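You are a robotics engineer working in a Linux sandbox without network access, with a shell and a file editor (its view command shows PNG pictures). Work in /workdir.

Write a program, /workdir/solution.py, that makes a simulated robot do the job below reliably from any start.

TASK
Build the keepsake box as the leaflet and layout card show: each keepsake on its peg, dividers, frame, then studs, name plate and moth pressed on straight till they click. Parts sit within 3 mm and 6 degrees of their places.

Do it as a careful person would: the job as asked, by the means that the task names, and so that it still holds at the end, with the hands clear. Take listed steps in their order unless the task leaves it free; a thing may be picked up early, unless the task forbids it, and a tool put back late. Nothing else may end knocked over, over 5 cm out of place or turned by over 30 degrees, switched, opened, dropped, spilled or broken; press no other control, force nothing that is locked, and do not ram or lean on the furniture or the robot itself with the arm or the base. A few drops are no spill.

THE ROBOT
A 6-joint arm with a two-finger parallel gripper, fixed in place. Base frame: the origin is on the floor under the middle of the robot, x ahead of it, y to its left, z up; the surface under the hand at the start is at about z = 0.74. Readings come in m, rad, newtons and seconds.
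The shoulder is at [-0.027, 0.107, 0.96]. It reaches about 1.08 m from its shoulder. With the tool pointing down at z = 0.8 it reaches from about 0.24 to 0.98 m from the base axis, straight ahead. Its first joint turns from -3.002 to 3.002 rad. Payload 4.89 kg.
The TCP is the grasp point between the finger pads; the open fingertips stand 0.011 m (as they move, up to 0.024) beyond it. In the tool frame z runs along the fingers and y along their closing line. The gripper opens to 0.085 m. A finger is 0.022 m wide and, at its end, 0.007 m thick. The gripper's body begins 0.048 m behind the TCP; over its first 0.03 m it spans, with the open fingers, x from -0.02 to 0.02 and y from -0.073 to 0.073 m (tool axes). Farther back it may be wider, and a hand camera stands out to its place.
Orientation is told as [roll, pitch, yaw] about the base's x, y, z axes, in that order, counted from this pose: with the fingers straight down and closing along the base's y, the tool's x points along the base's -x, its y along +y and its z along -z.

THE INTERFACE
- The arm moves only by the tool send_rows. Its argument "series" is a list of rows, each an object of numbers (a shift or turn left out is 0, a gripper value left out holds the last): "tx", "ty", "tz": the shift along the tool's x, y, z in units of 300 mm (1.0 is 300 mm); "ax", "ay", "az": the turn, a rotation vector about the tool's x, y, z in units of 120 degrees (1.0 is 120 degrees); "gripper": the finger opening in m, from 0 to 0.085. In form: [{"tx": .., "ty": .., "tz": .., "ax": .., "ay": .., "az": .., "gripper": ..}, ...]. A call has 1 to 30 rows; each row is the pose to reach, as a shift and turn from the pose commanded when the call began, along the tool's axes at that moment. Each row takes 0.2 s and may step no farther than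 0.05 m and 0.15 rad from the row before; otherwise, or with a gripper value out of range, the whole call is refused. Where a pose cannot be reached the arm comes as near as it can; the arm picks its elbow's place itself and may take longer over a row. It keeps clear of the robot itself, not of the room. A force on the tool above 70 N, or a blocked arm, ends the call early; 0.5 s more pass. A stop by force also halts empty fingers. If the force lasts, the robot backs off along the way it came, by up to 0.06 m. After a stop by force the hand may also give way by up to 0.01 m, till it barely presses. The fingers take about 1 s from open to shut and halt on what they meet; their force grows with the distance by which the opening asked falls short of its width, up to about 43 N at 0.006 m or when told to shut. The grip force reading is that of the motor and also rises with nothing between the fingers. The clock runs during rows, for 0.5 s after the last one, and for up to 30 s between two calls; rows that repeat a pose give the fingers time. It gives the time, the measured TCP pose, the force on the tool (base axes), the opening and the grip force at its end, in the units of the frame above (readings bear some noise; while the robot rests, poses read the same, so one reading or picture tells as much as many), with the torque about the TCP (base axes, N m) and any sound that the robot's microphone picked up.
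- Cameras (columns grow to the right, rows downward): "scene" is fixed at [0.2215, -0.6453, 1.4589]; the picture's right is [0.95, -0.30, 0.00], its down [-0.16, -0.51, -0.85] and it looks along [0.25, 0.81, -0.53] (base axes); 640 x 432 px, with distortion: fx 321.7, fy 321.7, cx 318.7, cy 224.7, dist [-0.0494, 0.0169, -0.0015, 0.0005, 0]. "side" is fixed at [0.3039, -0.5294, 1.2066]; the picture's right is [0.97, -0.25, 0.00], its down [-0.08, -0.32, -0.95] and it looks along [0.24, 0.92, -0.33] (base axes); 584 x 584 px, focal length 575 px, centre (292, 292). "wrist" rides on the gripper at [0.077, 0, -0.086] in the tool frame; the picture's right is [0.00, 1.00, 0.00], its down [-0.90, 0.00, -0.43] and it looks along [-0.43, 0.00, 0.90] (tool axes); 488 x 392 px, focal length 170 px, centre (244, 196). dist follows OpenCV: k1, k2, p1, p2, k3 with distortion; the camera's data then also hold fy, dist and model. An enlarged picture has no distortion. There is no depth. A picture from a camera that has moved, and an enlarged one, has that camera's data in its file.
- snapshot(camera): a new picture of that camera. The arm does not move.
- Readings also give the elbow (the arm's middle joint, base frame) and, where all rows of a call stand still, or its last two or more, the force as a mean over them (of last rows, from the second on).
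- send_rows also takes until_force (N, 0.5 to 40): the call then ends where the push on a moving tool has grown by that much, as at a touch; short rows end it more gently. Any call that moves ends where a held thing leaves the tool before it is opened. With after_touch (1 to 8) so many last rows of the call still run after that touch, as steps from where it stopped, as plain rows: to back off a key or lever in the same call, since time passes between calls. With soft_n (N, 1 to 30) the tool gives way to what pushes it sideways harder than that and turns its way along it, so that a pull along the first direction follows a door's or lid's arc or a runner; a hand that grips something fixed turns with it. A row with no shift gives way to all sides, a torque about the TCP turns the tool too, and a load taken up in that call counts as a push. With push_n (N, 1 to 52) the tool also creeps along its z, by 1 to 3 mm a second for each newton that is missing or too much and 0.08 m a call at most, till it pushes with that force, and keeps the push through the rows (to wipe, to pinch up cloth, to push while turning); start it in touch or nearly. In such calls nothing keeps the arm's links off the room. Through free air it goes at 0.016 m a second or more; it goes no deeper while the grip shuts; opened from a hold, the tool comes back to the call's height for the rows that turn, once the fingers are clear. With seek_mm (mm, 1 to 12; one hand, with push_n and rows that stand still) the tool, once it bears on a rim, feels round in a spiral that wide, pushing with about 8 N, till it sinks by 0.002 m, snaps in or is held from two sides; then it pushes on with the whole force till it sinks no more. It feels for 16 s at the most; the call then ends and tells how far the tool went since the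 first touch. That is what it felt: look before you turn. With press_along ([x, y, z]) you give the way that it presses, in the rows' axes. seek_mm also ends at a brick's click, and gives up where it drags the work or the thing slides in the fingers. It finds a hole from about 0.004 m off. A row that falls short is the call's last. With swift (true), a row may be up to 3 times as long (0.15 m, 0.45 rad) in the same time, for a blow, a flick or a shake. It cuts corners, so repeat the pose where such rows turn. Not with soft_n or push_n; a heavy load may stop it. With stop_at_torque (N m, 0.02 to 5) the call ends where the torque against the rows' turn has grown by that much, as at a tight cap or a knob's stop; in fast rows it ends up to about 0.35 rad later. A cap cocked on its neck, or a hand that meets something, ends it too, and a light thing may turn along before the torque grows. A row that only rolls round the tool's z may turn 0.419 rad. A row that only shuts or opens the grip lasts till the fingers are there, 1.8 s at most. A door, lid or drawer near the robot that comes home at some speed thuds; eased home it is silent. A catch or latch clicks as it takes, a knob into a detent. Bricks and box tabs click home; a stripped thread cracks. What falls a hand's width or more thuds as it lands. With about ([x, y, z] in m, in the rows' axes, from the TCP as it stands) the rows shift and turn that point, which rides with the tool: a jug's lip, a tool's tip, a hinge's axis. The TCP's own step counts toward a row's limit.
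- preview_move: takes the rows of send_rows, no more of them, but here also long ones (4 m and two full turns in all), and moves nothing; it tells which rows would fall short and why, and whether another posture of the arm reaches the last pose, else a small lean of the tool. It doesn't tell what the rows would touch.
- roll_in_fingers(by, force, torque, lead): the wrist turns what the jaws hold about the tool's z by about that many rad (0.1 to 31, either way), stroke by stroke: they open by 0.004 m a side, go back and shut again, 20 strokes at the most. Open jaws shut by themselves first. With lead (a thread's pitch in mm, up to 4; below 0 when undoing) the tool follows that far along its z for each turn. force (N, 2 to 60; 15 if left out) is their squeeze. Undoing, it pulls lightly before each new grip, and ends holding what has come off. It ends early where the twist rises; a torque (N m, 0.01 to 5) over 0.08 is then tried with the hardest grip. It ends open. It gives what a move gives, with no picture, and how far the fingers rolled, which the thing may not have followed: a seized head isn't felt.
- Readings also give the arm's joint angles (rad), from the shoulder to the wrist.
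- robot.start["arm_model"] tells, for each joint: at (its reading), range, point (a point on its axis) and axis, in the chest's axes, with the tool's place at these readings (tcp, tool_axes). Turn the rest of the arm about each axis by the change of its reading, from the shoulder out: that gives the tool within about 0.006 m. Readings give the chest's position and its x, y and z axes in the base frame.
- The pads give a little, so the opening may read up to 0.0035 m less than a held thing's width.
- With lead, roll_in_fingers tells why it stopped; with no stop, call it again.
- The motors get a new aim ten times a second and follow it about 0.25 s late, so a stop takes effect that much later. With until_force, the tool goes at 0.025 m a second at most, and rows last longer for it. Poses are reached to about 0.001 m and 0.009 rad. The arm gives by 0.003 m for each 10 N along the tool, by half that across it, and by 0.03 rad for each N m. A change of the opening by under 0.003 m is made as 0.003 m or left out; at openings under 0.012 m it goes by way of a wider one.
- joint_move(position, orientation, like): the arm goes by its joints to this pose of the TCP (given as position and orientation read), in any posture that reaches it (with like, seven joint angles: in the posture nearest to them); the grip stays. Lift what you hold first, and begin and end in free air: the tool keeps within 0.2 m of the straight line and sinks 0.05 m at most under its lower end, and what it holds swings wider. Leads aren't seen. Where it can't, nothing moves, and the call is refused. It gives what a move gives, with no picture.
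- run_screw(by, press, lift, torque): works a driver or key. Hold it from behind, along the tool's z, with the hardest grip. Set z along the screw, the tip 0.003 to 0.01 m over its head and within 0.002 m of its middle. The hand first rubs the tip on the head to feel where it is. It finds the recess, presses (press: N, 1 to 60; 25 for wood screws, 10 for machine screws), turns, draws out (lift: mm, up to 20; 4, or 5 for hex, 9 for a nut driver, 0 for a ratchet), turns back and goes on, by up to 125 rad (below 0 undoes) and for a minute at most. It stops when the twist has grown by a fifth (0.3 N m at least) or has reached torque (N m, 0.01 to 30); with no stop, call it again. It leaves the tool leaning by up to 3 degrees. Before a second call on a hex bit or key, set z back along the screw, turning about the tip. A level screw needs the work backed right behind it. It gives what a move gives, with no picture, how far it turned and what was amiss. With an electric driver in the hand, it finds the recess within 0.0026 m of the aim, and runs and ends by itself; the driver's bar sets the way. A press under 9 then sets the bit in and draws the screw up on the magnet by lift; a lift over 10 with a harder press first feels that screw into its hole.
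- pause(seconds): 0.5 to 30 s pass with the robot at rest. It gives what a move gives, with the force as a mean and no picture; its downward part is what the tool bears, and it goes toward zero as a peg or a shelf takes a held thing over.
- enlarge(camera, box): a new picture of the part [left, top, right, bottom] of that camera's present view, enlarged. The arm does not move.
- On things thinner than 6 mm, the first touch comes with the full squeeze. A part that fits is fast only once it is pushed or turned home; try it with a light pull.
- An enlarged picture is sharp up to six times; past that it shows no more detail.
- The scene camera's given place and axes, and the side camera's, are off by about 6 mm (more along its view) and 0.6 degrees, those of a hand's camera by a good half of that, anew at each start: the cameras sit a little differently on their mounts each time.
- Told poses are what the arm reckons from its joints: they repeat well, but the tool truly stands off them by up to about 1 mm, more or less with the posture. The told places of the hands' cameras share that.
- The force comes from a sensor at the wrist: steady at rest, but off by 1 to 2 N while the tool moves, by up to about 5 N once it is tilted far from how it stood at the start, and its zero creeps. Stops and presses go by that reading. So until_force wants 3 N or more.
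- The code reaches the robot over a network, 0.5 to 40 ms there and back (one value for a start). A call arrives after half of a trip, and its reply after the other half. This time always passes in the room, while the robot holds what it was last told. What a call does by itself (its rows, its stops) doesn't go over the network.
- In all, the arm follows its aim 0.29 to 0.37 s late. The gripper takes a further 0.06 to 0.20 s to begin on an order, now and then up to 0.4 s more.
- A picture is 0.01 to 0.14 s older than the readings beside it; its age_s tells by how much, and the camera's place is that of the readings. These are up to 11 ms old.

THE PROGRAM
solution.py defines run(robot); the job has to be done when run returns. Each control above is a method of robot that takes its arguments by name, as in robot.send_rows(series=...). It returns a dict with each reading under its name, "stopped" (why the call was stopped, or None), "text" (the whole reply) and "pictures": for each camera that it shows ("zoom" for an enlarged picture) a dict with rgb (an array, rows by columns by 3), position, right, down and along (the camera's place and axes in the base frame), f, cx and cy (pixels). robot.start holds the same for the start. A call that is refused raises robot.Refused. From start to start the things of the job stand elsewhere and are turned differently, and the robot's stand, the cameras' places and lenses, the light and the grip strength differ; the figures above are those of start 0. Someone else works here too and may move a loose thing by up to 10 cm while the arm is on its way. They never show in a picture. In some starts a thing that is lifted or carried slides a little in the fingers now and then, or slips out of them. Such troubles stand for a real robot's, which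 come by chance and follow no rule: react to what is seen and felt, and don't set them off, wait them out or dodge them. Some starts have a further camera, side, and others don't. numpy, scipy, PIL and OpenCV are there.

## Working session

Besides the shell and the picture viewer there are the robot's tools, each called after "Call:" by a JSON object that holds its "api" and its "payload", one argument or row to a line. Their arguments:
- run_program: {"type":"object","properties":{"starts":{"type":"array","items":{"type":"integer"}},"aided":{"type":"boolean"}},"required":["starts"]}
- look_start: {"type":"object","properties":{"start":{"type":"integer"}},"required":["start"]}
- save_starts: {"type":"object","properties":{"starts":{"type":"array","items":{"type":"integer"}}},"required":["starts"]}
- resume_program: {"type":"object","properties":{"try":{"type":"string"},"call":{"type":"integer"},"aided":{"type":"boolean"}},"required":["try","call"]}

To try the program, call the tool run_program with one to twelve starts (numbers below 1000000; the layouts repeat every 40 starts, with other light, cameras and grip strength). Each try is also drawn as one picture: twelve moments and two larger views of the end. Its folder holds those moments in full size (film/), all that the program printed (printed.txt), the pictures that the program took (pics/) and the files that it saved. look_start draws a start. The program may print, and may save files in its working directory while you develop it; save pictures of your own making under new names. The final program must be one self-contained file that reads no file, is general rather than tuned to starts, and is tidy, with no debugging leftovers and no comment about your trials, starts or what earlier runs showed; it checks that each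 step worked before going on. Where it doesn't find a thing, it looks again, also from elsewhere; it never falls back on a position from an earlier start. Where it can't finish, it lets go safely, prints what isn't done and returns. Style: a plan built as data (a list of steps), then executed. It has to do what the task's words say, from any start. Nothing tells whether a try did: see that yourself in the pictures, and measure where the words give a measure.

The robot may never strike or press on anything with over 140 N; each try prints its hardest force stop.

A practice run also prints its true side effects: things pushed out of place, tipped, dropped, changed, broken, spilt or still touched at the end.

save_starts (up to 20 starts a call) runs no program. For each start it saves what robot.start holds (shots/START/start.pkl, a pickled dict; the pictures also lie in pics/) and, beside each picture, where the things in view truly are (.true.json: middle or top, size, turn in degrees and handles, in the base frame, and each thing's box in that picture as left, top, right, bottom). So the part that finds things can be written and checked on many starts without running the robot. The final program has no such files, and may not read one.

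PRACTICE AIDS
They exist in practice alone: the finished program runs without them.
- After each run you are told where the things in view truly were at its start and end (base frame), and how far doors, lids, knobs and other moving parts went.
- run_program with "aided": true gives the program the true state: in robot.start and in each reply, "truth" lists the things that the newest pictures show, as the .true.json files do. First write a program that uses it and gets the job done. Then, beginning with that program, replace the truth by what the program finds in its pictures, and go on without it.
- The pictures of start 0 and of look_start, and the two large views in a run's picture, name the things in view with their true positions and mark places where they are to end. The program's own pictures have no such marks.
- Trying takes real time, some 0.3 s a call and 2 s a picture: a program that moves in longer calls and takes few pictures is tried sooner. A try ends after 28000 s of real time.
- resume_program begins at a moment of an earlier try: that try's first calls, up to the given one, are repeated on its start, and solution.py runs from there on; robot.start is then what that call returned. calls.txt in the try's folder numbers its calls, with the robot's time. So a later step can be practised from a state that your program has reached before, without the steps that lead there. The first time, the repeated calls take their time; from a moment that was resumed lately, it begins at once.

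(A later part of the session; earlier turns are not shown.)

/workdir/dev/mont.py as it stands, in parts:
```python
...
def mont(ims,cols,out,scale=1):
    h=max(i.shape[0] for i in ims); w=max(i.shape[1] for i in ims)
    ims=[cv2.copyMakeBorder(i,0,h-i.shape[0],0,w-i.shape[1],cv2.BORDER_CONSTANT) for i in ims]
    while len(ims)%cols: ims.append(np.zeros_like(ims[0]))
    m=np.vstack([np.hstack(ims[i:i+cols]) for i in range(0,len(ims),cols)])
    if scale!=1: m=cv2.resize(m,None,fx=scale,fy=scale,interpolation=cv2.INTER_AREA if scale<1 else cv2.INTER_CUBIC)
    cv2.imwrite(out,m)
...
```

```bash
cd /workdir; ls; ls dev runs
```

```text
dev
pics
runs
shots
solution.py
start0
dev:
base0.py
g1.py
g2.py
g3.py
g4.py
g5.py
g6.py
mont.py
show.py
v0.py
x0.npy
x1.npy

runs:
002_start0
003_start0
004_start0
005_start0
006_start0
007_start0
008_start0
009_start0
010_start0
011_start0
012_start0
013_start1
013_start12
013_start13
013_start14
013_start2
013_start3
013_start5
013_start7
```

```bash
cd /workdir; cat dev/base0.py; cat dev/v0.py; cat dev/mont.py dev/show.py
```

```text
import numpy as np, time, pickle
from scipy.spatial.transform import Rotation as Rot
DOWN=np.diag([-1.,1.,-1.])
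def toolR(yaw,tilt=0.):
    return Rot.from_euler('z',yaw).as_matrix()@Rot.from_euler('y',-tilt).as_matrix()@DOWN
class Arm:
    def __init__(s,robot):
        s.r=robot; s.take(robot.start); s.log=[]
    def take(s,r):
        s.last=r; s.p=np.array(r['position']); s.R=Rot.from_euler('xyz',r['orientation']).as_matrix()@DOWN
        s.f=np.array(r['ft_force']); s.gap=r['finger_gap']; return r
    def rows(s,p,R,step=0.04,rstep=0.14,grip=None):
        d=s.R.T@(np.array(p)-s.p); w=Rot.from_matrix(s.R.T@R).as_rotvec()
        n=int(max(1,np.ceil(np.linalg.norm(d)/step),np.ceil(np.linalg.norm(w)/rstep)))
        out=[]
        for i in range(1,n+1):
            a=d*i/n/0.3; b=w*i/n/np.radians(120)
            row=dict(tx=a[0],ty=a[1],tz=a[2],ax=b[0],ay=b[1],az=b[2])
            if grip is not None: row['gripper']=grip
            out.append({k:float(v) for k,v in row.items()})
        return out
    def move(s,p,R=None,step=0.04,grip=None,hold=0,**kw):
        R=s.R if R is None else R
        while True:
            rows=s.rows(p,R,step,grip=grip); rows+=[rows[-1]]*hold
            r=s.take(s.r.send_rows(series=rows[:30],**kw))
            if len(rows)<=30 or r['stopped']: return r
    def grip(s,g,n=1):
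        return s.take(s.r.send_rows(series=[dict(gripper=g)]*n))
    def brief(s,tag=''):
        r=s.last
        print(tag,'t',r['time_s'],'p',r['position'],'o',r['orientation'],'F',r['ft_force'],'T',r['ft_torque'],'gap',r['finger_gap'],r['grasp_force'],r['stopped'],[l for l in r['text'].split('\n') if l.split(':')[0] not in ('time_s','position','orientation','ft_force','ft_torque','finger_gap','grasp_force','joint angles','elbow','chest position','chest axes')])
    def zoom(s,pt,k=3.):
        c=s.p+s.R@np.array([0.077,0,-0.086]); A=s.R@np.array([[0,1,0],[-0.903,0,-0.43],[-0.43,0,0.903]]).T
        q=A.T@(np.array(pt)-c); u=244+169.5*q[0]/q[2]; v=196+169.5*q[1]/q[2]
        w=244/k;h=196/k; u=np.clip(u,w,488-w); v=np.clip(v,h,392-h)
        r=s.r.enlarge(camera='wrist',box=[float(u-w),float(v-h),float(u+w),float(v+h)])
        return r
    def goto(s,p,R=None,**kw):
        R=s.R if R is None else R
        s.move(p,R,**kw); s.move(p,R,hold=1)
    def shot(s,tag,pt,k):
        r=s.zoom(pt,k); s.log.append((tag,dict(r['pictures']['zoom']),{k:v for k,v in s.last.items() if k not in('pictures','truth')}))
        pickle.dump(s.log,open('geo.pkl','wb'))
    def brief(s,tag=''):
        r=s.last
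        print(tag,'t',r['time_s'],'p',r['position'],'o',r['orientation'],'F',r['ft_force'],'T',r['ft_torque'],'gap',r['finger_gap'],r['grasp_force'],r['stopped'],[l for l in r['text'].split('\n') if l.split(':')[0] not in ('time_s','position','orientation','ft_force','ft_torque','finger_gap','grasp_force','joint angles','elbow','chest position','chest axes',"joints allow a turn about the tool's z of")])
y=np.radians(45); Z=np.array([0,0,1.]); O=np.array([0.54754,0.47776,0.7773]); BR=Rot.from_euler('z',-0.7835).as_matrix()
def B(x,yy,z): return O+BR@np.array([x,yy,z])*1e-3
def brief(s,tag=''):
    r=s.last; f=lambda v:' '.join('%.1f'%x for x in v)
    extra=[l[:150] for l in r['text'].split('\n') if l.split(':')[0] not in ('time_s','position','orientation','ft_force','ft_torque','finger_gap','grasp_force','joint angles','elbow','chest position','chest axes',"joints allow a turn about the tool's z of",'mean force')]
    extra=[l.replace('the force on the tool changed by as much as was asked','FORCE').split('; the commanded')[0] for l in extra]
    print(tag,'p',f(s.p*1000),'F',f(r['ft_force']),'T',r['ft_torque'],'gap %.1f'%(r['finger_gap']*1000),r['grasp_force'],*extra)
Arm.brief=brief
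import numpy as np, cv2, pickle
from scipy.spatial.transform import Rotation as Rot
from scipy.optimize import least_squares
def rv(w): return Rot.from_rotvec(w).as_matrix()
def Rz(a): return rv([0,0,a])
class View:
    def __init__(s,pic):
        s.rgb=pic['rgb']; s.img=cv2.GaussianBlur(s.rgb.astype(np.float32),(0,0),0.7)
        s.p0=np.array(pic['position']); s.R0=Rot.from_matrix(np.array([pic['right'],pic['down'],pic['along']]).T).as_matrix()
        s.f=pic['f']; s.c=np.array([pic['cx'],pic['cy']])-0.5; s.set(np.zeros(6))
    def set(s,fix):
        s.p=s.p0+s.R0@fix[:3]; s.R=s.R0@rv(fix[3:]); return s
    def proj(s,P):
        q=(np.asarray(P)-s.p)@s.R; return s.c+s.f*q[...,:2]/q[...,2:]
    def ray(s,uv):
        uv=np.asarray(uv,float); d=np.concatenate([(uv-s.c)/s.f,np.ones(uv.shape[:-1]+(1,))],-1); return d@s.R.T
    def onplane(s,uv,z):
        d=s.ray(uv); return s.p+d*((z-s.p[2])/d[...,2:])
    def samp(s,uv,img=None):
        uv=np.asarray(uv,np.float32)
        return cv2.remap(s.img if img is None else img,uv[...,0],uv[...,1],cv2.INTER_LINEAR,borderMode=cv2.BORDER_REPLICATE)
    def ortho(s,o,ax,ay,nx,ny,res):
        gx,gy=np.meshgrid((np.arange(nx)-(nx-1)/2)*res,(np.arange(ny)-(ny-1)/2)*res)
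        P=np.asarray(o)+gx[...,None]*np.asarray(ax)+gy[...,None]*np.asarray(ay)
        uv=s.proj(P).astype(np.float32)
        return cv2.remap(s.rgb,uv[...,0],uv[...,1],cv2.INTER_CUBIC)
def find_edges(v,P,T,reach):
    uv=v.proj(P); t=v.proj(P+1e-4*T)-uv; t/=np.linalg.norm(t,axis=1,keepdims=True); n=np.c_[t[:,1],-t[:,0]]
    s=np.arange(-reach-1,reach+1.01,0.5)
    prof=sum(v.samp(uv[:,None]+s[None,:,None]*n[:,None]+k*t[:,None]) for k in(-1,0,1))/3
    g=np.linalg.norm(prof[:,2:]-prof[:,:-2],axis=2); s=s[1:-1]
    i=np.argmax(g[:,1:-1]*np.exp(-0.5*(s[1:-1]/reach)**2),1)+1; r=np.arange(len(i))
    a,b,c=g[r,i-1],g[r,i],g[r,i+1]
    off=s[i]+0.5*np.clip(0.5*(a-c)/np.minimum(a-2*b+c,-1e-6),-1,1)
    h,w=v.rgb.shape[:2]
    ok=(uv[:,0]>3)&(uv[:,0]<w-4)&(uv[:,1]>3)&(uv[:,1]<h-4)&(b>6)&(b>=a)&(b>=c)&(prof.max(2).min(1)>35)
    return uv+off[:,None]*n,n,ok
def rect(hx,hy,z,n=40):
    c=np.array([[-hx,-hy,z],[hx,-hy,z],[hx,hy,z],[-hx,hy,z]]); s=np.linspace(0.06,0.94,n)[:,None]
    P=np.vstack([c[i]+(c[(i+1)%4]-c[i])*s for i in range(4)]); T=np.repeat([[1,0,0],[0,1,0],[-1,0,0],[0,-1,0]],n,0)
    return P,T.astype(float)
def save(im,f): cv2.imwrite(f,cv2.cvtColor(im,cv2.COLOR_RGB2BGR))
PROF={
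'reel':[(12,0),(12,28)],
'thimble':[(10,0),(10,3),(9.2,3.6),(8.3,17),(7,20.5),(4,22.5),(0,23)],
'bead':[(7,0),(9.5,2.5),(11.3,6),(12,10),(11.3,14),(9.5,17.5),(7,20)],
'pawn':[(11,0),(11,8),(7,12),(4.8,17),(7,18.5),(3.5,20.5),(6,23.5),(6,26),(2.5,29)],
'flower':[(8,0),(11.3,6),(12,14),(8,18),(8,20),(4,23)],
'bell':[(12,0),(11.5,2),(8.8,7),(8.3,15),(6.5,19.5),(2.5,21.5),(2.5,24.5),(4,26),(2,28)],
'acorn':[(8,0),(10.7,3),(11,8),(9.6,9),(9.5,15),(7,22),(2,26),(0,27)],
'pull':[(8.5,0),(8.5,3),(6.5,8),(7,12),(12,15),(12,21),(8,23.5),(0,25)],
'bobbin':[(10,0),(10,21)],
'stud':[(8,0),(8,8),(4,10),(0,11)]}
def revolve(prof,n=120):
    a=np.arange(n)*2*np.pi/n; p=np.array(prof)*1e-3
    return np.vstack([np.c_[r*np.cos(a),r*np.sin(a),np.full(n,z)] for r,z in p])
def edges_along(v,uv,n,reach):
    t=np.c_[-n[:,1],n[:,0]]
    s=np.arange(-reach-1,reach+1.01,0.5)
    prof=sum(v.samp(uv[:,None]+s[None,:,None]*n[:,None]+k*t[:,None]) for k in(-1,0,1))/3
    g=np.linalg.norm(prof[:,2:]-prof[:,:-2],axis=2); s=s[1:-1]
    i=np.argmax(g[:,1:-1]*np.exp(-0.5*(s[1:-1]/reach)**2),1)+1; r=np.arange(len(i))
    a,b,c=g[r,i-1],g[r,i],g[r,i+1]
    off=s[i]+0.5*np.clip(0.5*(a-c)/np.minimum(a-2*b+c,-1e-6),-1,1)
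    return uv+off[:,None]*n,(b>2)&(b>=a)&(b>=c)
def fit_round(v,name,p):
    S=revolve(PROF[name]); a=np.arange(60)*np.pi/30; N=np.c_[np.cos(a),np.sin(a)]; p=np.array(p,float)
    for reach in (16,8,4):
        Q=S[np.argmax(v.proj(S+p)@N.T,0)]; e,ok=edges_along(v,v.proj(Q+p),N,reach)
        f=lambda x:((v.proj(Q+[x[0],x[1],p[2]])-e)*N).sum(1)[ok]+x[2]*1000
        r=least_squares(f,[p[0],p[1],0],loss='cauchy',f_scale=reach/8,x_scale=1e-3); p[:2]=r.x[:2]
    return p,r.x[2]*1000,np.median(abs(r.fun))
import sys,cv2,numpy as np,glob
def mont(ims,cols,out,scale=1):
    h=max(i.shape[0] for i in ims); w=max(i.shape[1] for i in ims)
    ims=[cv2.copyMakeBorder(i,0,h-i.shape[0],0,w-i.shape[1],cv2.BORDER_CONSTANT) for i in ims]
    while len(ims)%cols: ims.append(np.zeros_like(ims[0]))
    m=np.vstack([np.hstack(ims[i:i+cols]) for i in range(0,len(ims),cols)])
    if scale!=1: m=cv2.resize(m,None,fx=scale,fy=scale,interpolation=cv2.INTER_AREA if scale<1 else cv2.INTER_CUBIC)
    cv2.imwrite(out,m)
if __name__=='__main__':
    cols=int(sys.argv[1]); sc=float(sys.argv[2]); ims=[]
    for f in sys.argv[3:]:
        i=cv2.imread(f); cv2.putText(i,f.split('/')[-1][:-4],(3,14),0,0.5,(0,255,255),1); ims.append(i)
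    mont(ims,cols,'/workdir/pics/m.png',sc)
import pickle,cv2,sys,glob
from mont import mont
G=pickle.load(open(glob.glob('/workdir/runs/%s_*/geo.pkl'%sys.argv[1])[0],'rb'))
def I(g):
    i=cv2.cvtColor(g[1]['rgb'],cv2.COLOR_RGB2BGR); cv2.putText(i,g[0],(3,14),0,0.5,(0,255,255),1); return i
idx=eval(sys.argv[4]) if len(sys.argv)>4 else range(len(G))
mont([I(G[i]) for i in idx],int(sys.argv[2]),'/workdir/pics/m.png',float(sys.argv[3]))
```

View /workdir/start0/pics/000_wrist.png

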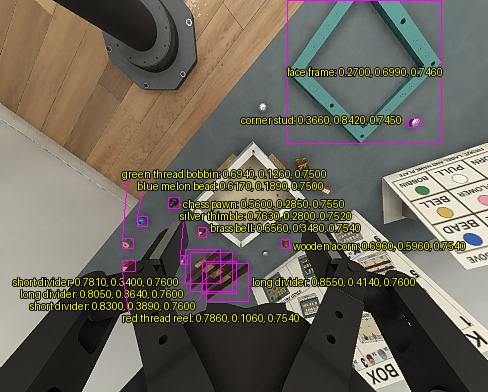

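View /workdir/start0/pics/000_scene.png

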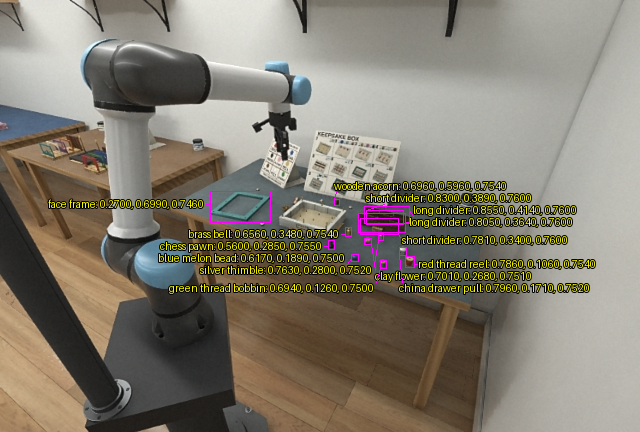

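```bash
cd /workdir; ls shots/0 shots/0/pics; cat shots/0/pics/000_wrist.true.json | head -c 2500; cat solution.py | head -80; python3 - <<'E'
import pickle
s=pickle.load(open('shots/0/start.pkl','rb'))
print(s.keys()); print(s['arm_model']); print({k:v for k,v in s['pictures']['wrist'].items() if k!='rgb'}); print(s['text'])
E
```

```text
shots/0:
pics
start.pkl

shots/0/pics:
000_scene.json
000_scene.png
000_scene.true.json
000_side.json
000_side.png
000_side.true.json
000_wrist.json
000_wrist.png
000_wrist.true.json
{"time_s": 0.0, "things": [{"name": "long divider", "centre": [0.805, 0.364, 0.76], "size": [0.199, 0.003, 0.031], "yaw": -45.0, "tilt": 0, "foot_top_z": [0.745, 0.776], "box": [190, 252, 232, 291]}, {"name": "short divider", "centre": [0.781, 0.34, 0.76], "size": [0.159, 0.003, 0.031], "yaw": -45.0, "tilt": 0, "foot_top_z": [0.745, 0.776], "box": [185, 249, 220, 283]}, {"name": "long divider", "centre": [0.855, 0.414, 0.76], "size": [0.199, 0.003, 0.031], "yaw": -45.0, "tilt": 0, "foot_top_z": [0.745, 0.776], "box": [206, 263, 248, 301]}, {"name": "short divider", "centre": [0.83, 0.389, 0.76], "size": [0.159, 0.003, 0.031], "yaw": -45.0, "tilt": 0, "foot_top_z": [0.745, 0.776], "box": [202, 261, 236, 293]}, {"name": "red thread reel", "centre": [0.786, 0.106, 0.754], "size": [0.024, 0.024, 0.028], "yaw": -2.0, "tilt": 0, "foot_top_z": [0.74, 0.768], "box": [122, 260, 135, 271]}, {"name": "silver thimble", "centre": [0.763, 0.28, 0.752], "size": [0.02, 0.02, 0.023], "yaw": -10.0, "tilt": 0, "foot_top_z": [0.74, 0.763], "box": [180, 255, 187, 264]}, {"name": "blue melon bead", "centre": [0.617, 0.189, 0.75], "size": [0.024, 0.024, 0.02], "yaw": 100.0, "tilt": 0, "foot_top_z": [0.74, 0.76], "box": [137, 216, 147, 226]}, {"name": "chess pawn", "centre": [0.56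, 0.285, 0.755], "size": [0.022, 0.022, 0.029], "yaw": -172.0, "tilt": 0, "foot_top_z": [0.74, 0.769], "box": [168, 197, 179, 208]}, {"name": "clay flower", "centre": [0.701, 0.268, 0.751], "size": [0.024, 0.024, 0.023], "yaw": -169.0, "tilt": 0, "foot_top_z": [0.74, 0.763]}, {"name": "brass bell", "centre": [0.656, 0.348, 0.754], "size": [0.024, 0.024, 0.028], "yaw": -34.0, "tilt": 0, "foot_top_z": [0.74, 0.768], "box": [198, 227, 206, 237]}, {"name": "wooden acorn", "centre": [0.696, 0.596, 0.754], "size": [0.022, 0.022, 0.027], "yaw": -41.0, "tilt": 0, "foot_top_z": [0.74, 0.767], "box": [281, 239, 289, 248]}, {"name": "china drawer pull", "centre": [0.796, 0.171, 0.752], "size": [0.024, 0.024, 0.025], "yaw": -158.0, "tilt": 0, "foot_top_z": [0.74, 0.765]}, {"name": "green thread bobbin", "centre": [0.694, 0.126, 0.75], "size": [0.02, 0.02, 0.021], "yaw": -178.0, "tilt": 0, "foot_top_z": [0.74, 0.761], "box": [122, 238, 133, 248]}, {"name": "face frame", "centre": [0.27, 0.699, 0.746], "size": [0.222, 0.182, 0.012], "yaw": 54.0, "tilt": 0, "foot_top_z": [0.74, 0.752], "box": [287, 0, 441, 143]}, {"name": "corner stud", "centre": [0.366, 0.842, 0.745], "size": [0.016, 0.016, 0.011], "yaw": 40.0, "tilt"import numpy as np, time, pickle
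from scipy.spatial.transform import Rotation as Rot
DOWN=np.diag([-1.,1.,-1.])
def toolR(yaw,tilt=0.):
    return Rot.from_euler('z',yaw).as_matrix()@Rot.from_euler('y',-tilt).as_matrix()@DOWN
class Arm:
    def __init__(s,robot):
        s.r=robot; s.take(robot.start); s.log=[]
    def take(s,r):
        s.last=r; s.p=np.array(r['position']); s.R=Rot.from_euler('xyz',r['orientation']).as_matrix()@DOWN
        s.f=np.array(r['ft_force']); s.gap=r['finger_gap']; return r
    def rows(s,p,R,step=0.04,rstep=0.14,grip=None):
        d=s.R.T@(np.array(p)-s.p); w=Rot.from_matrix(s.R.T@R).as_rotvec()
        n=int(max(1,np.ceil(np.linalg.norm(d)/step),np.ceil(np.linalg.norm(w)/rstep)))
        out=[]
        for i in range(1,n+1):
            a=d*i/n/0.3; b=w*i/n/np.radians(120)
            row=dict(tx=a[0],ty=a[1],tz=a[2],ax=b[0],ay=b[1],az=b[2])
            if grip is not None: row['gripper']=grip
            out.append({k:float(v) for k,v in row.items()})
        return out
    def move(s,p,R=None,step=0.04,grip=None,hold=0,**kw):
        R=s.R if R is None else R
        while True:
            rows=s.rows(p,R,step,grip=grip); rows+=[rows[-1]]*hold
            r=s.take(s.r.send_rows(series=rows[:30],**kw))
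            if len(rows)<=30 or r['stopped']: return r
    def grip(s,g,n=1):
        return s.take(s.r.send_rows(series=[dict(gripper=g)]*n))
    def brief(s,tag=''):
        r=s.last
        print(tag,'t',r['time_s'],'p',r['position'],'o',r['orientation'],'F',r['ft_force'],'T',r['ft_torque'],'gap',r['finger_gap'],r['grasp_force'],r['stopped'],[l for l in r['text'].split('\n') if l.split(':')[0] not in ('time_s','position','orientation','ft_force','ft_torque','finger_gap','grasp_force','joint angles','elbow','chest position','chest axes')])
    def zoom(s,pt,k=3.):
        c=s.p+s.R@np.array([0.077,0,-0.086]); A=s.R@np.array([[0,1,0],[-0.903,0,-0.43],[-0.43,0,0.903]]).T
        q=A.T@(np.array(pt)-c); u=244+169.5*q[0]/q[2]; v=196+169.5*q[1]/q[2]
        w=244/k;h=196/k; u=np.clip(u,w,488-w); v=np.clip(v,h,392-h)
        r=s.r.enlarge(camera='wrist',box=[float(u-w),float(v-h),float(u+w),float(v+h)])
        return r
    def goto(s,p,R=None,**kw):
        R=s.R if R is None else R
        s.move(p,R,**kw); s.move(p,R,hold=1)
    def shot(s,tag,pt,k):
        r=s.zoom(pt,k); s.log.append((tag,dict(r['pictures']['zoom']),{k:v for k,v in s.last.items() if k not in('pictures','truth')}))
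        pickle.dump(s.log,open('geo.pkl','wb'))
    def brief(s,tag=''):
        r=s.last
        print(tag,'t',r['time_s'],'p',r['position'],'o',r['orientation'],'F',r['ft_force'],'T',r['ft_torque'],'gap',r['finger_gap'],r['grasp_force'],r['stopped'],[l for l in r['text'].split('\n') if l.split(':')[0] not in ('time_s','position','orientation','ft_force','ft_torque','finger_gap','grasp_force','joint angles','elbow','chest position','chest axes',"joints allow a turn about the tool's z of")])
y=np.radians(45); Z=np.array([0,0,1.]); O=np.array([0.54754,0.47776,0.7773]); BR=Rot.from_euler('z',-0.7835).as_matrix()
def B(x,yy,z): return O+BR@np.array([x,yy,z])*1e-3
def brief(s,tag=''):
    r=s.last; f=lambda v:' '.join('%.1f'%x for x in v)
    extra=[l[:150] for l in r['text'].split('\n') if l.split(':')[0] not in ('time_s','position','orientation','ft_force','ft_torque','finger_gap','grasp_force','joint angles','elbow','chest position','chest axes',"joints allow a turn about the tool's z of",'mean force')]
    extra=[l.replace('the force on the tool changed by as much as was asked','FORCE').split('; the commanded')[0] for l in extra]
    print(tag,'p',f(s.p*1000),'F',f(r['ft_force']),'T',r['ft_torque'],'gap %.1f'%(r['finger_gap']*1000),r['grasp_force'],*extra)
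Arm.brief=brief
def run(robot):
    a=Arm(robot)
    def T(n): 
        t=[t for t in robot.snapshot(camera='wrist')['truth'] if t['name']==n]; return t[0] if t else None
    a.move(a.p*[1,1,0]+1.05*Z)
    for t in robot.start['truth'][4:13]:
        p=np.array(t['centre']); n=t['name']
        if np.hypot(p[0]-0.06,p[1])>0.88: continue
        R=toolR(y); p[2]=0.74
        a.move(p+0.12*Z,R,grip=0.036); a.move(p+0.06*Z,R); p=np.array(T(n)['centre']); p[2]=0.74
        r=a.move(p+0.026*Z,R,step=0.01,until_force=4)
        if r['stopped']: print(n,'blocked'); a.move(p+0.12*Z); continue
        a.grip(0); L=[]
        def rel(tag):
            t=T(n); L.append('%s%s t%d g%.1f %s'%(tag,(a.R.T@(t['centre']-a.p)*1000).round().astype(int).tolist(),t['tilt'],a.gap*1000,(a.last['stopped'] or '')[:90]+str(a.last.get('heard',''))+(' z%.3f'%a.p[2] if a.last['stopped'] else ''))) if t else L.append('gone')
        rel('g')
        a.move(p+0.11*Z); rel('up')
        a.move([0.55,0.45,0.85]); rel('go')
        a.move(p+0.11*Z); rel('back')
        a.move(p+0.04*Z); rel('low')
        a.move(p+0.024*Z,step=0.005,until_force=4); a.grip(0.036); a.move(p+0.12*Z)
        print(n.split()[-1],*L)
    print('.'*1500)
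dict_keys(['stopped', 'text', 'time_s', 'position', 'orientation', 'ft_force', 'ft_torque', 'finger_gap', 'grasp_force', 'joint angles', 'elbow', 'chest position', 'chest axes', 'pictures', 'arm_model'])
{'at': [0.68207, 0.23492, 0.0, 1.5324, 1.76715, 1.57097, 0.68068], 'range': [[-2.96706, 2.96706], [-1.65806, 1.95477], [0.0, 0.0], [0.03491, 2.86234], [-1.15192, 4.76475], [-2.96706, 2.96706], [-3.05433, 3.05433]], 'point': [[0.06, 0.0, 0.0], [-0.027, 0.1071, 0.0], [-0.027, 0.1071, 0.0], [0.1324, 0.0678, 0.4133], [0.4308, 0.3101, 0.3368], [0.3508, 0.4087, 0.3368], [0.4284, 0.4717, 0.2368]], 'axis': [[0.0, 0.0, 1.0], [-0.6303, 0.7763, 0.0], [0.0, 0.0, 0.0], [-0.6303, 0.7763, 0.0], [0.6303, -0.7763, 0.0], [-0.7763, -0.6303, 0.0], [0.0001, -0.0002, -1.0]], 'slides': [False, False, False, False, False, False, False], 'tcp': [0.4284, 0.4717, 0.0948], 'tool_axes': [[-1.0, -0.0013, -0.0001], [-0.0013, 1.0, -0.0002], [0.0001, -0.0002, -1.0]]}
{'position': array([0.3513, 0.4722, 1.1417]), 'right': array([-1.1e-03,  1.0e+00, -7.0e-04]), 'down': array([0.9027, 0.0012, 0.4303]), 'along': array([ 4.303e-01, -1.000e-04, -9.027e-01]), 'f': 169.5, 'cx': 244.0, 'cy': 196.0, 'age_s': 0.036}
time_s: 0.0
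position: [0.4285, 0.4718, 1.0547]
orientation: [0.0, 0.0, 0.002]
ft_force: [0.0, 0.0, 0.0]
ft_torque: [0.0, 0.0, 0.0]
finger_gap: 0.0853
grasp_force: 0.0
joint angles: [0.682, 0.236, 0.0, 1.532, 1.768, 1.571, 0.681]
elbow: [0.132, 0.0681, 1.373]
chest position: [0.0001, 0.0001, 0.96]
chest axes: [[1.0, 0.0004, 0.0], [-0.0004, 1.0, 0.0], [0.0, 0.0, 1.0]]
```

```bash
cd /workdir; python3 - <<'E'
import pickle,cv2,sys
sys.path.insert(0,'dev')
from mont import mont
ims=[]
for n in range(20):
    s=pickle.load(open(f'shots/{n}/start.pkl','rb'))
    i=cv2.cvtColor(s['pictures']['wrist']['rgb'],cv2.COLOR_RGB2BGR)[:320].copy(); cv2.putText(i,str(n),(3,14),0,0.5,(0,255,255),1); ims.append(i)
mont(ims,4,'pics/m.png',1)
E
```

```text
(no output)
```

View /workdir/pics/m.png

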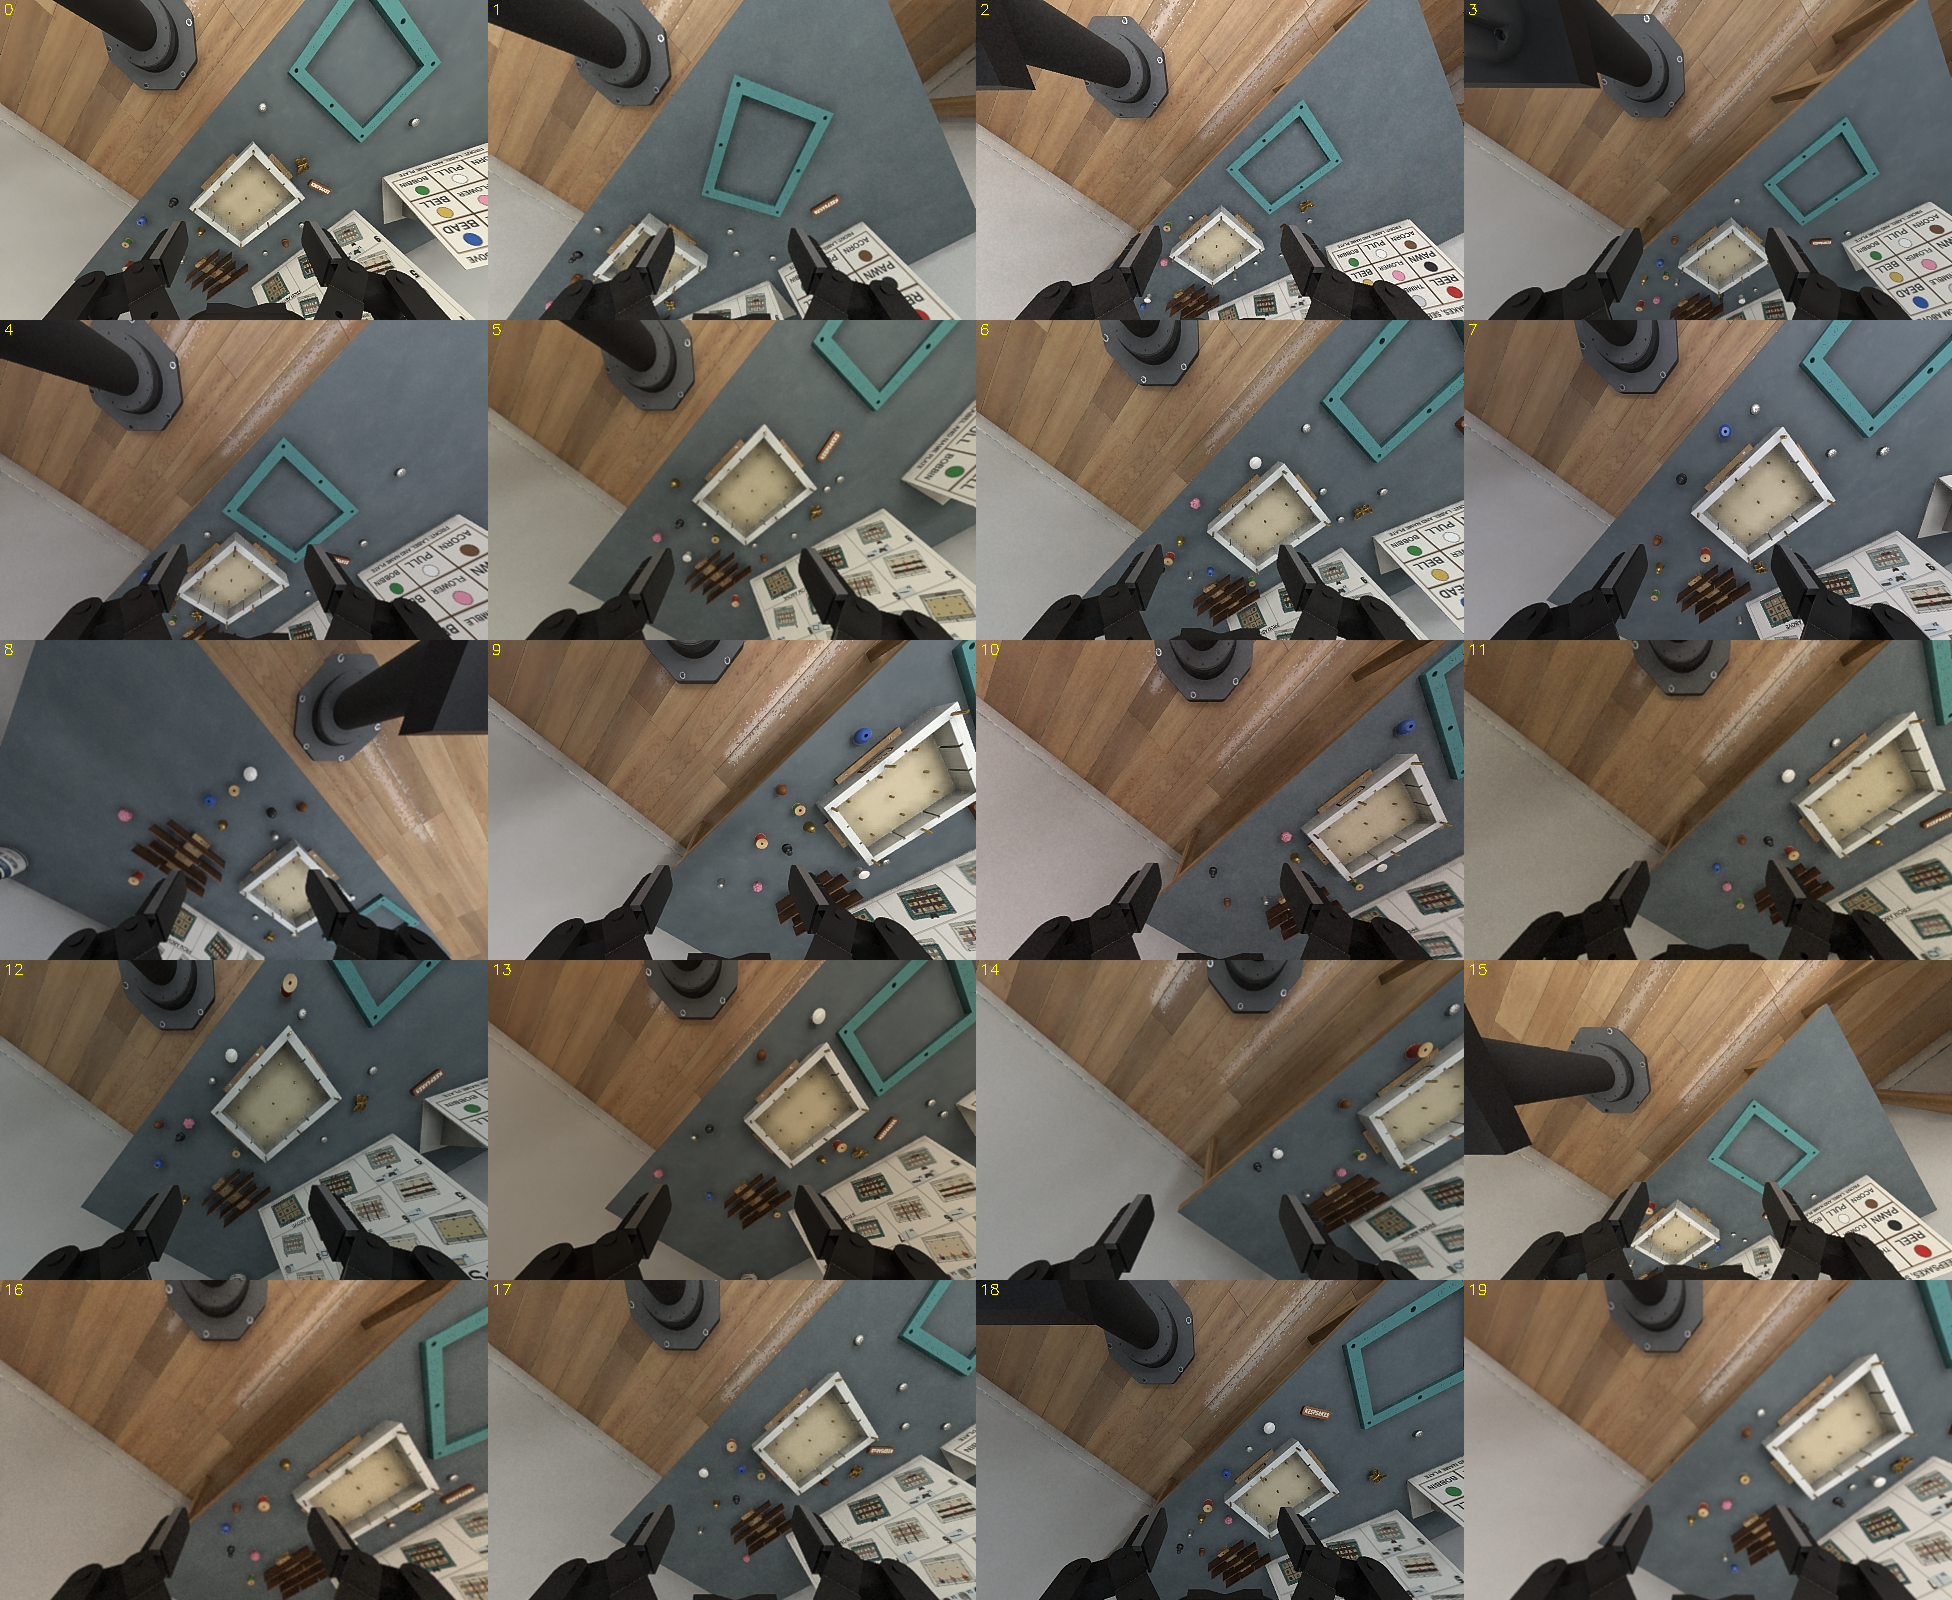

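```bash
cd /workdir; ls runs/013_start1 runs/013_start1/film; ls runs/013_start1/pics | head -8; cat runs/013_start1/pics/000_wrist.json; head -c 600 runs/013_start1/calls.txt; du -sh runs; df -h . | tail -1
python3 - <<'E'
import pickle,cv2,sys,json,numpy as np
sys.path.insert(0,'dev')
from mont import mont
zs=set()
for n in range(20):
    T=json.load(open(f'shots/{n}/pics/000_scene.true.json'))['things']
    zs|={t['foot_top_z'][0] for t in T}
print(zs)
ims=[]
for n in (0,1,8,15):
    s=pickle.load(open(f'shots/{n}/start.pkl','rb'))
    k='side' if 'side' in s['pictures'] else 'scene'
    i=cv2.cvtColor(s['pictures'][k]['rgb'],cv2.COLOR_RGB2BGR).copy(); cv2.putText(i,str(n),(3,14),0,0.5,(0,255,255),1); ims.append(i)
mont(ims,2,'pics/m.png',1)
E
```

```text
runs/013_start1:
calls.txt
film
film.png
pics
printed.txt
solution.py

runs/013_start1/film:
00_0s.png
01_12s.png
02_31s.png
03_44s.png
04_55s.png
05_75s.png
06_87s.png
07_107s.png
08_122s.png
09_138s.png
10_164s.png
11_180s.png
000_scene.json
000_scene.png
000_side.json
000_side.png
000_wrist.json
000_wrist.png
005_wrist.json
005_wrist.png
{"position": [0.2784, 0.5389, 1.074], "right": [0.0027, 1.0, -0.0019], "down": [0.9021, -0.0016, 0.4315], "along": [0.4315, -0.0029, -0.9021], "f": 169.5, "cx": 244.0, "cy": 196.0, "age_s": 0.075}1 1.1 s send_rows
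2 5.8 s send_rows
3 6.9 s send_rows
4 6.9 s snapshot
5 9.0 s send_rows
6 10.5 s send_rows
7 10.5 s snapshot
8 11.9 s send_rows
9 11.9 s snapshot
10 15.6 s send_rows
11 15.6 s snapshot
12 19.3 s send_rows
13 19.3 s snapshot
14 20.4 s send_rows
15 20.4 s snapshot
16 22.2 s send_rows
17 23.5 s send_rows
18 24.8 s send_rows
19 26.1 s send_rows
20 27.2 s send_rows
21 27.2 s snapshot
22 29.3 s send_rows
23 30.8 s send_rows
24 30.8 s snapshot
25 32.1 s send_rows
26 32.1 s snapshot
27 35.2 s send_rows
28 35.2 s snapshot
29 38.3 s send_rows
30 38.3 s snapshot
31 39.4 s send_rows
32 39304M	runs
/dev/vda        252G  1.8G   80G   3% /
{0.745, 0.74}
```

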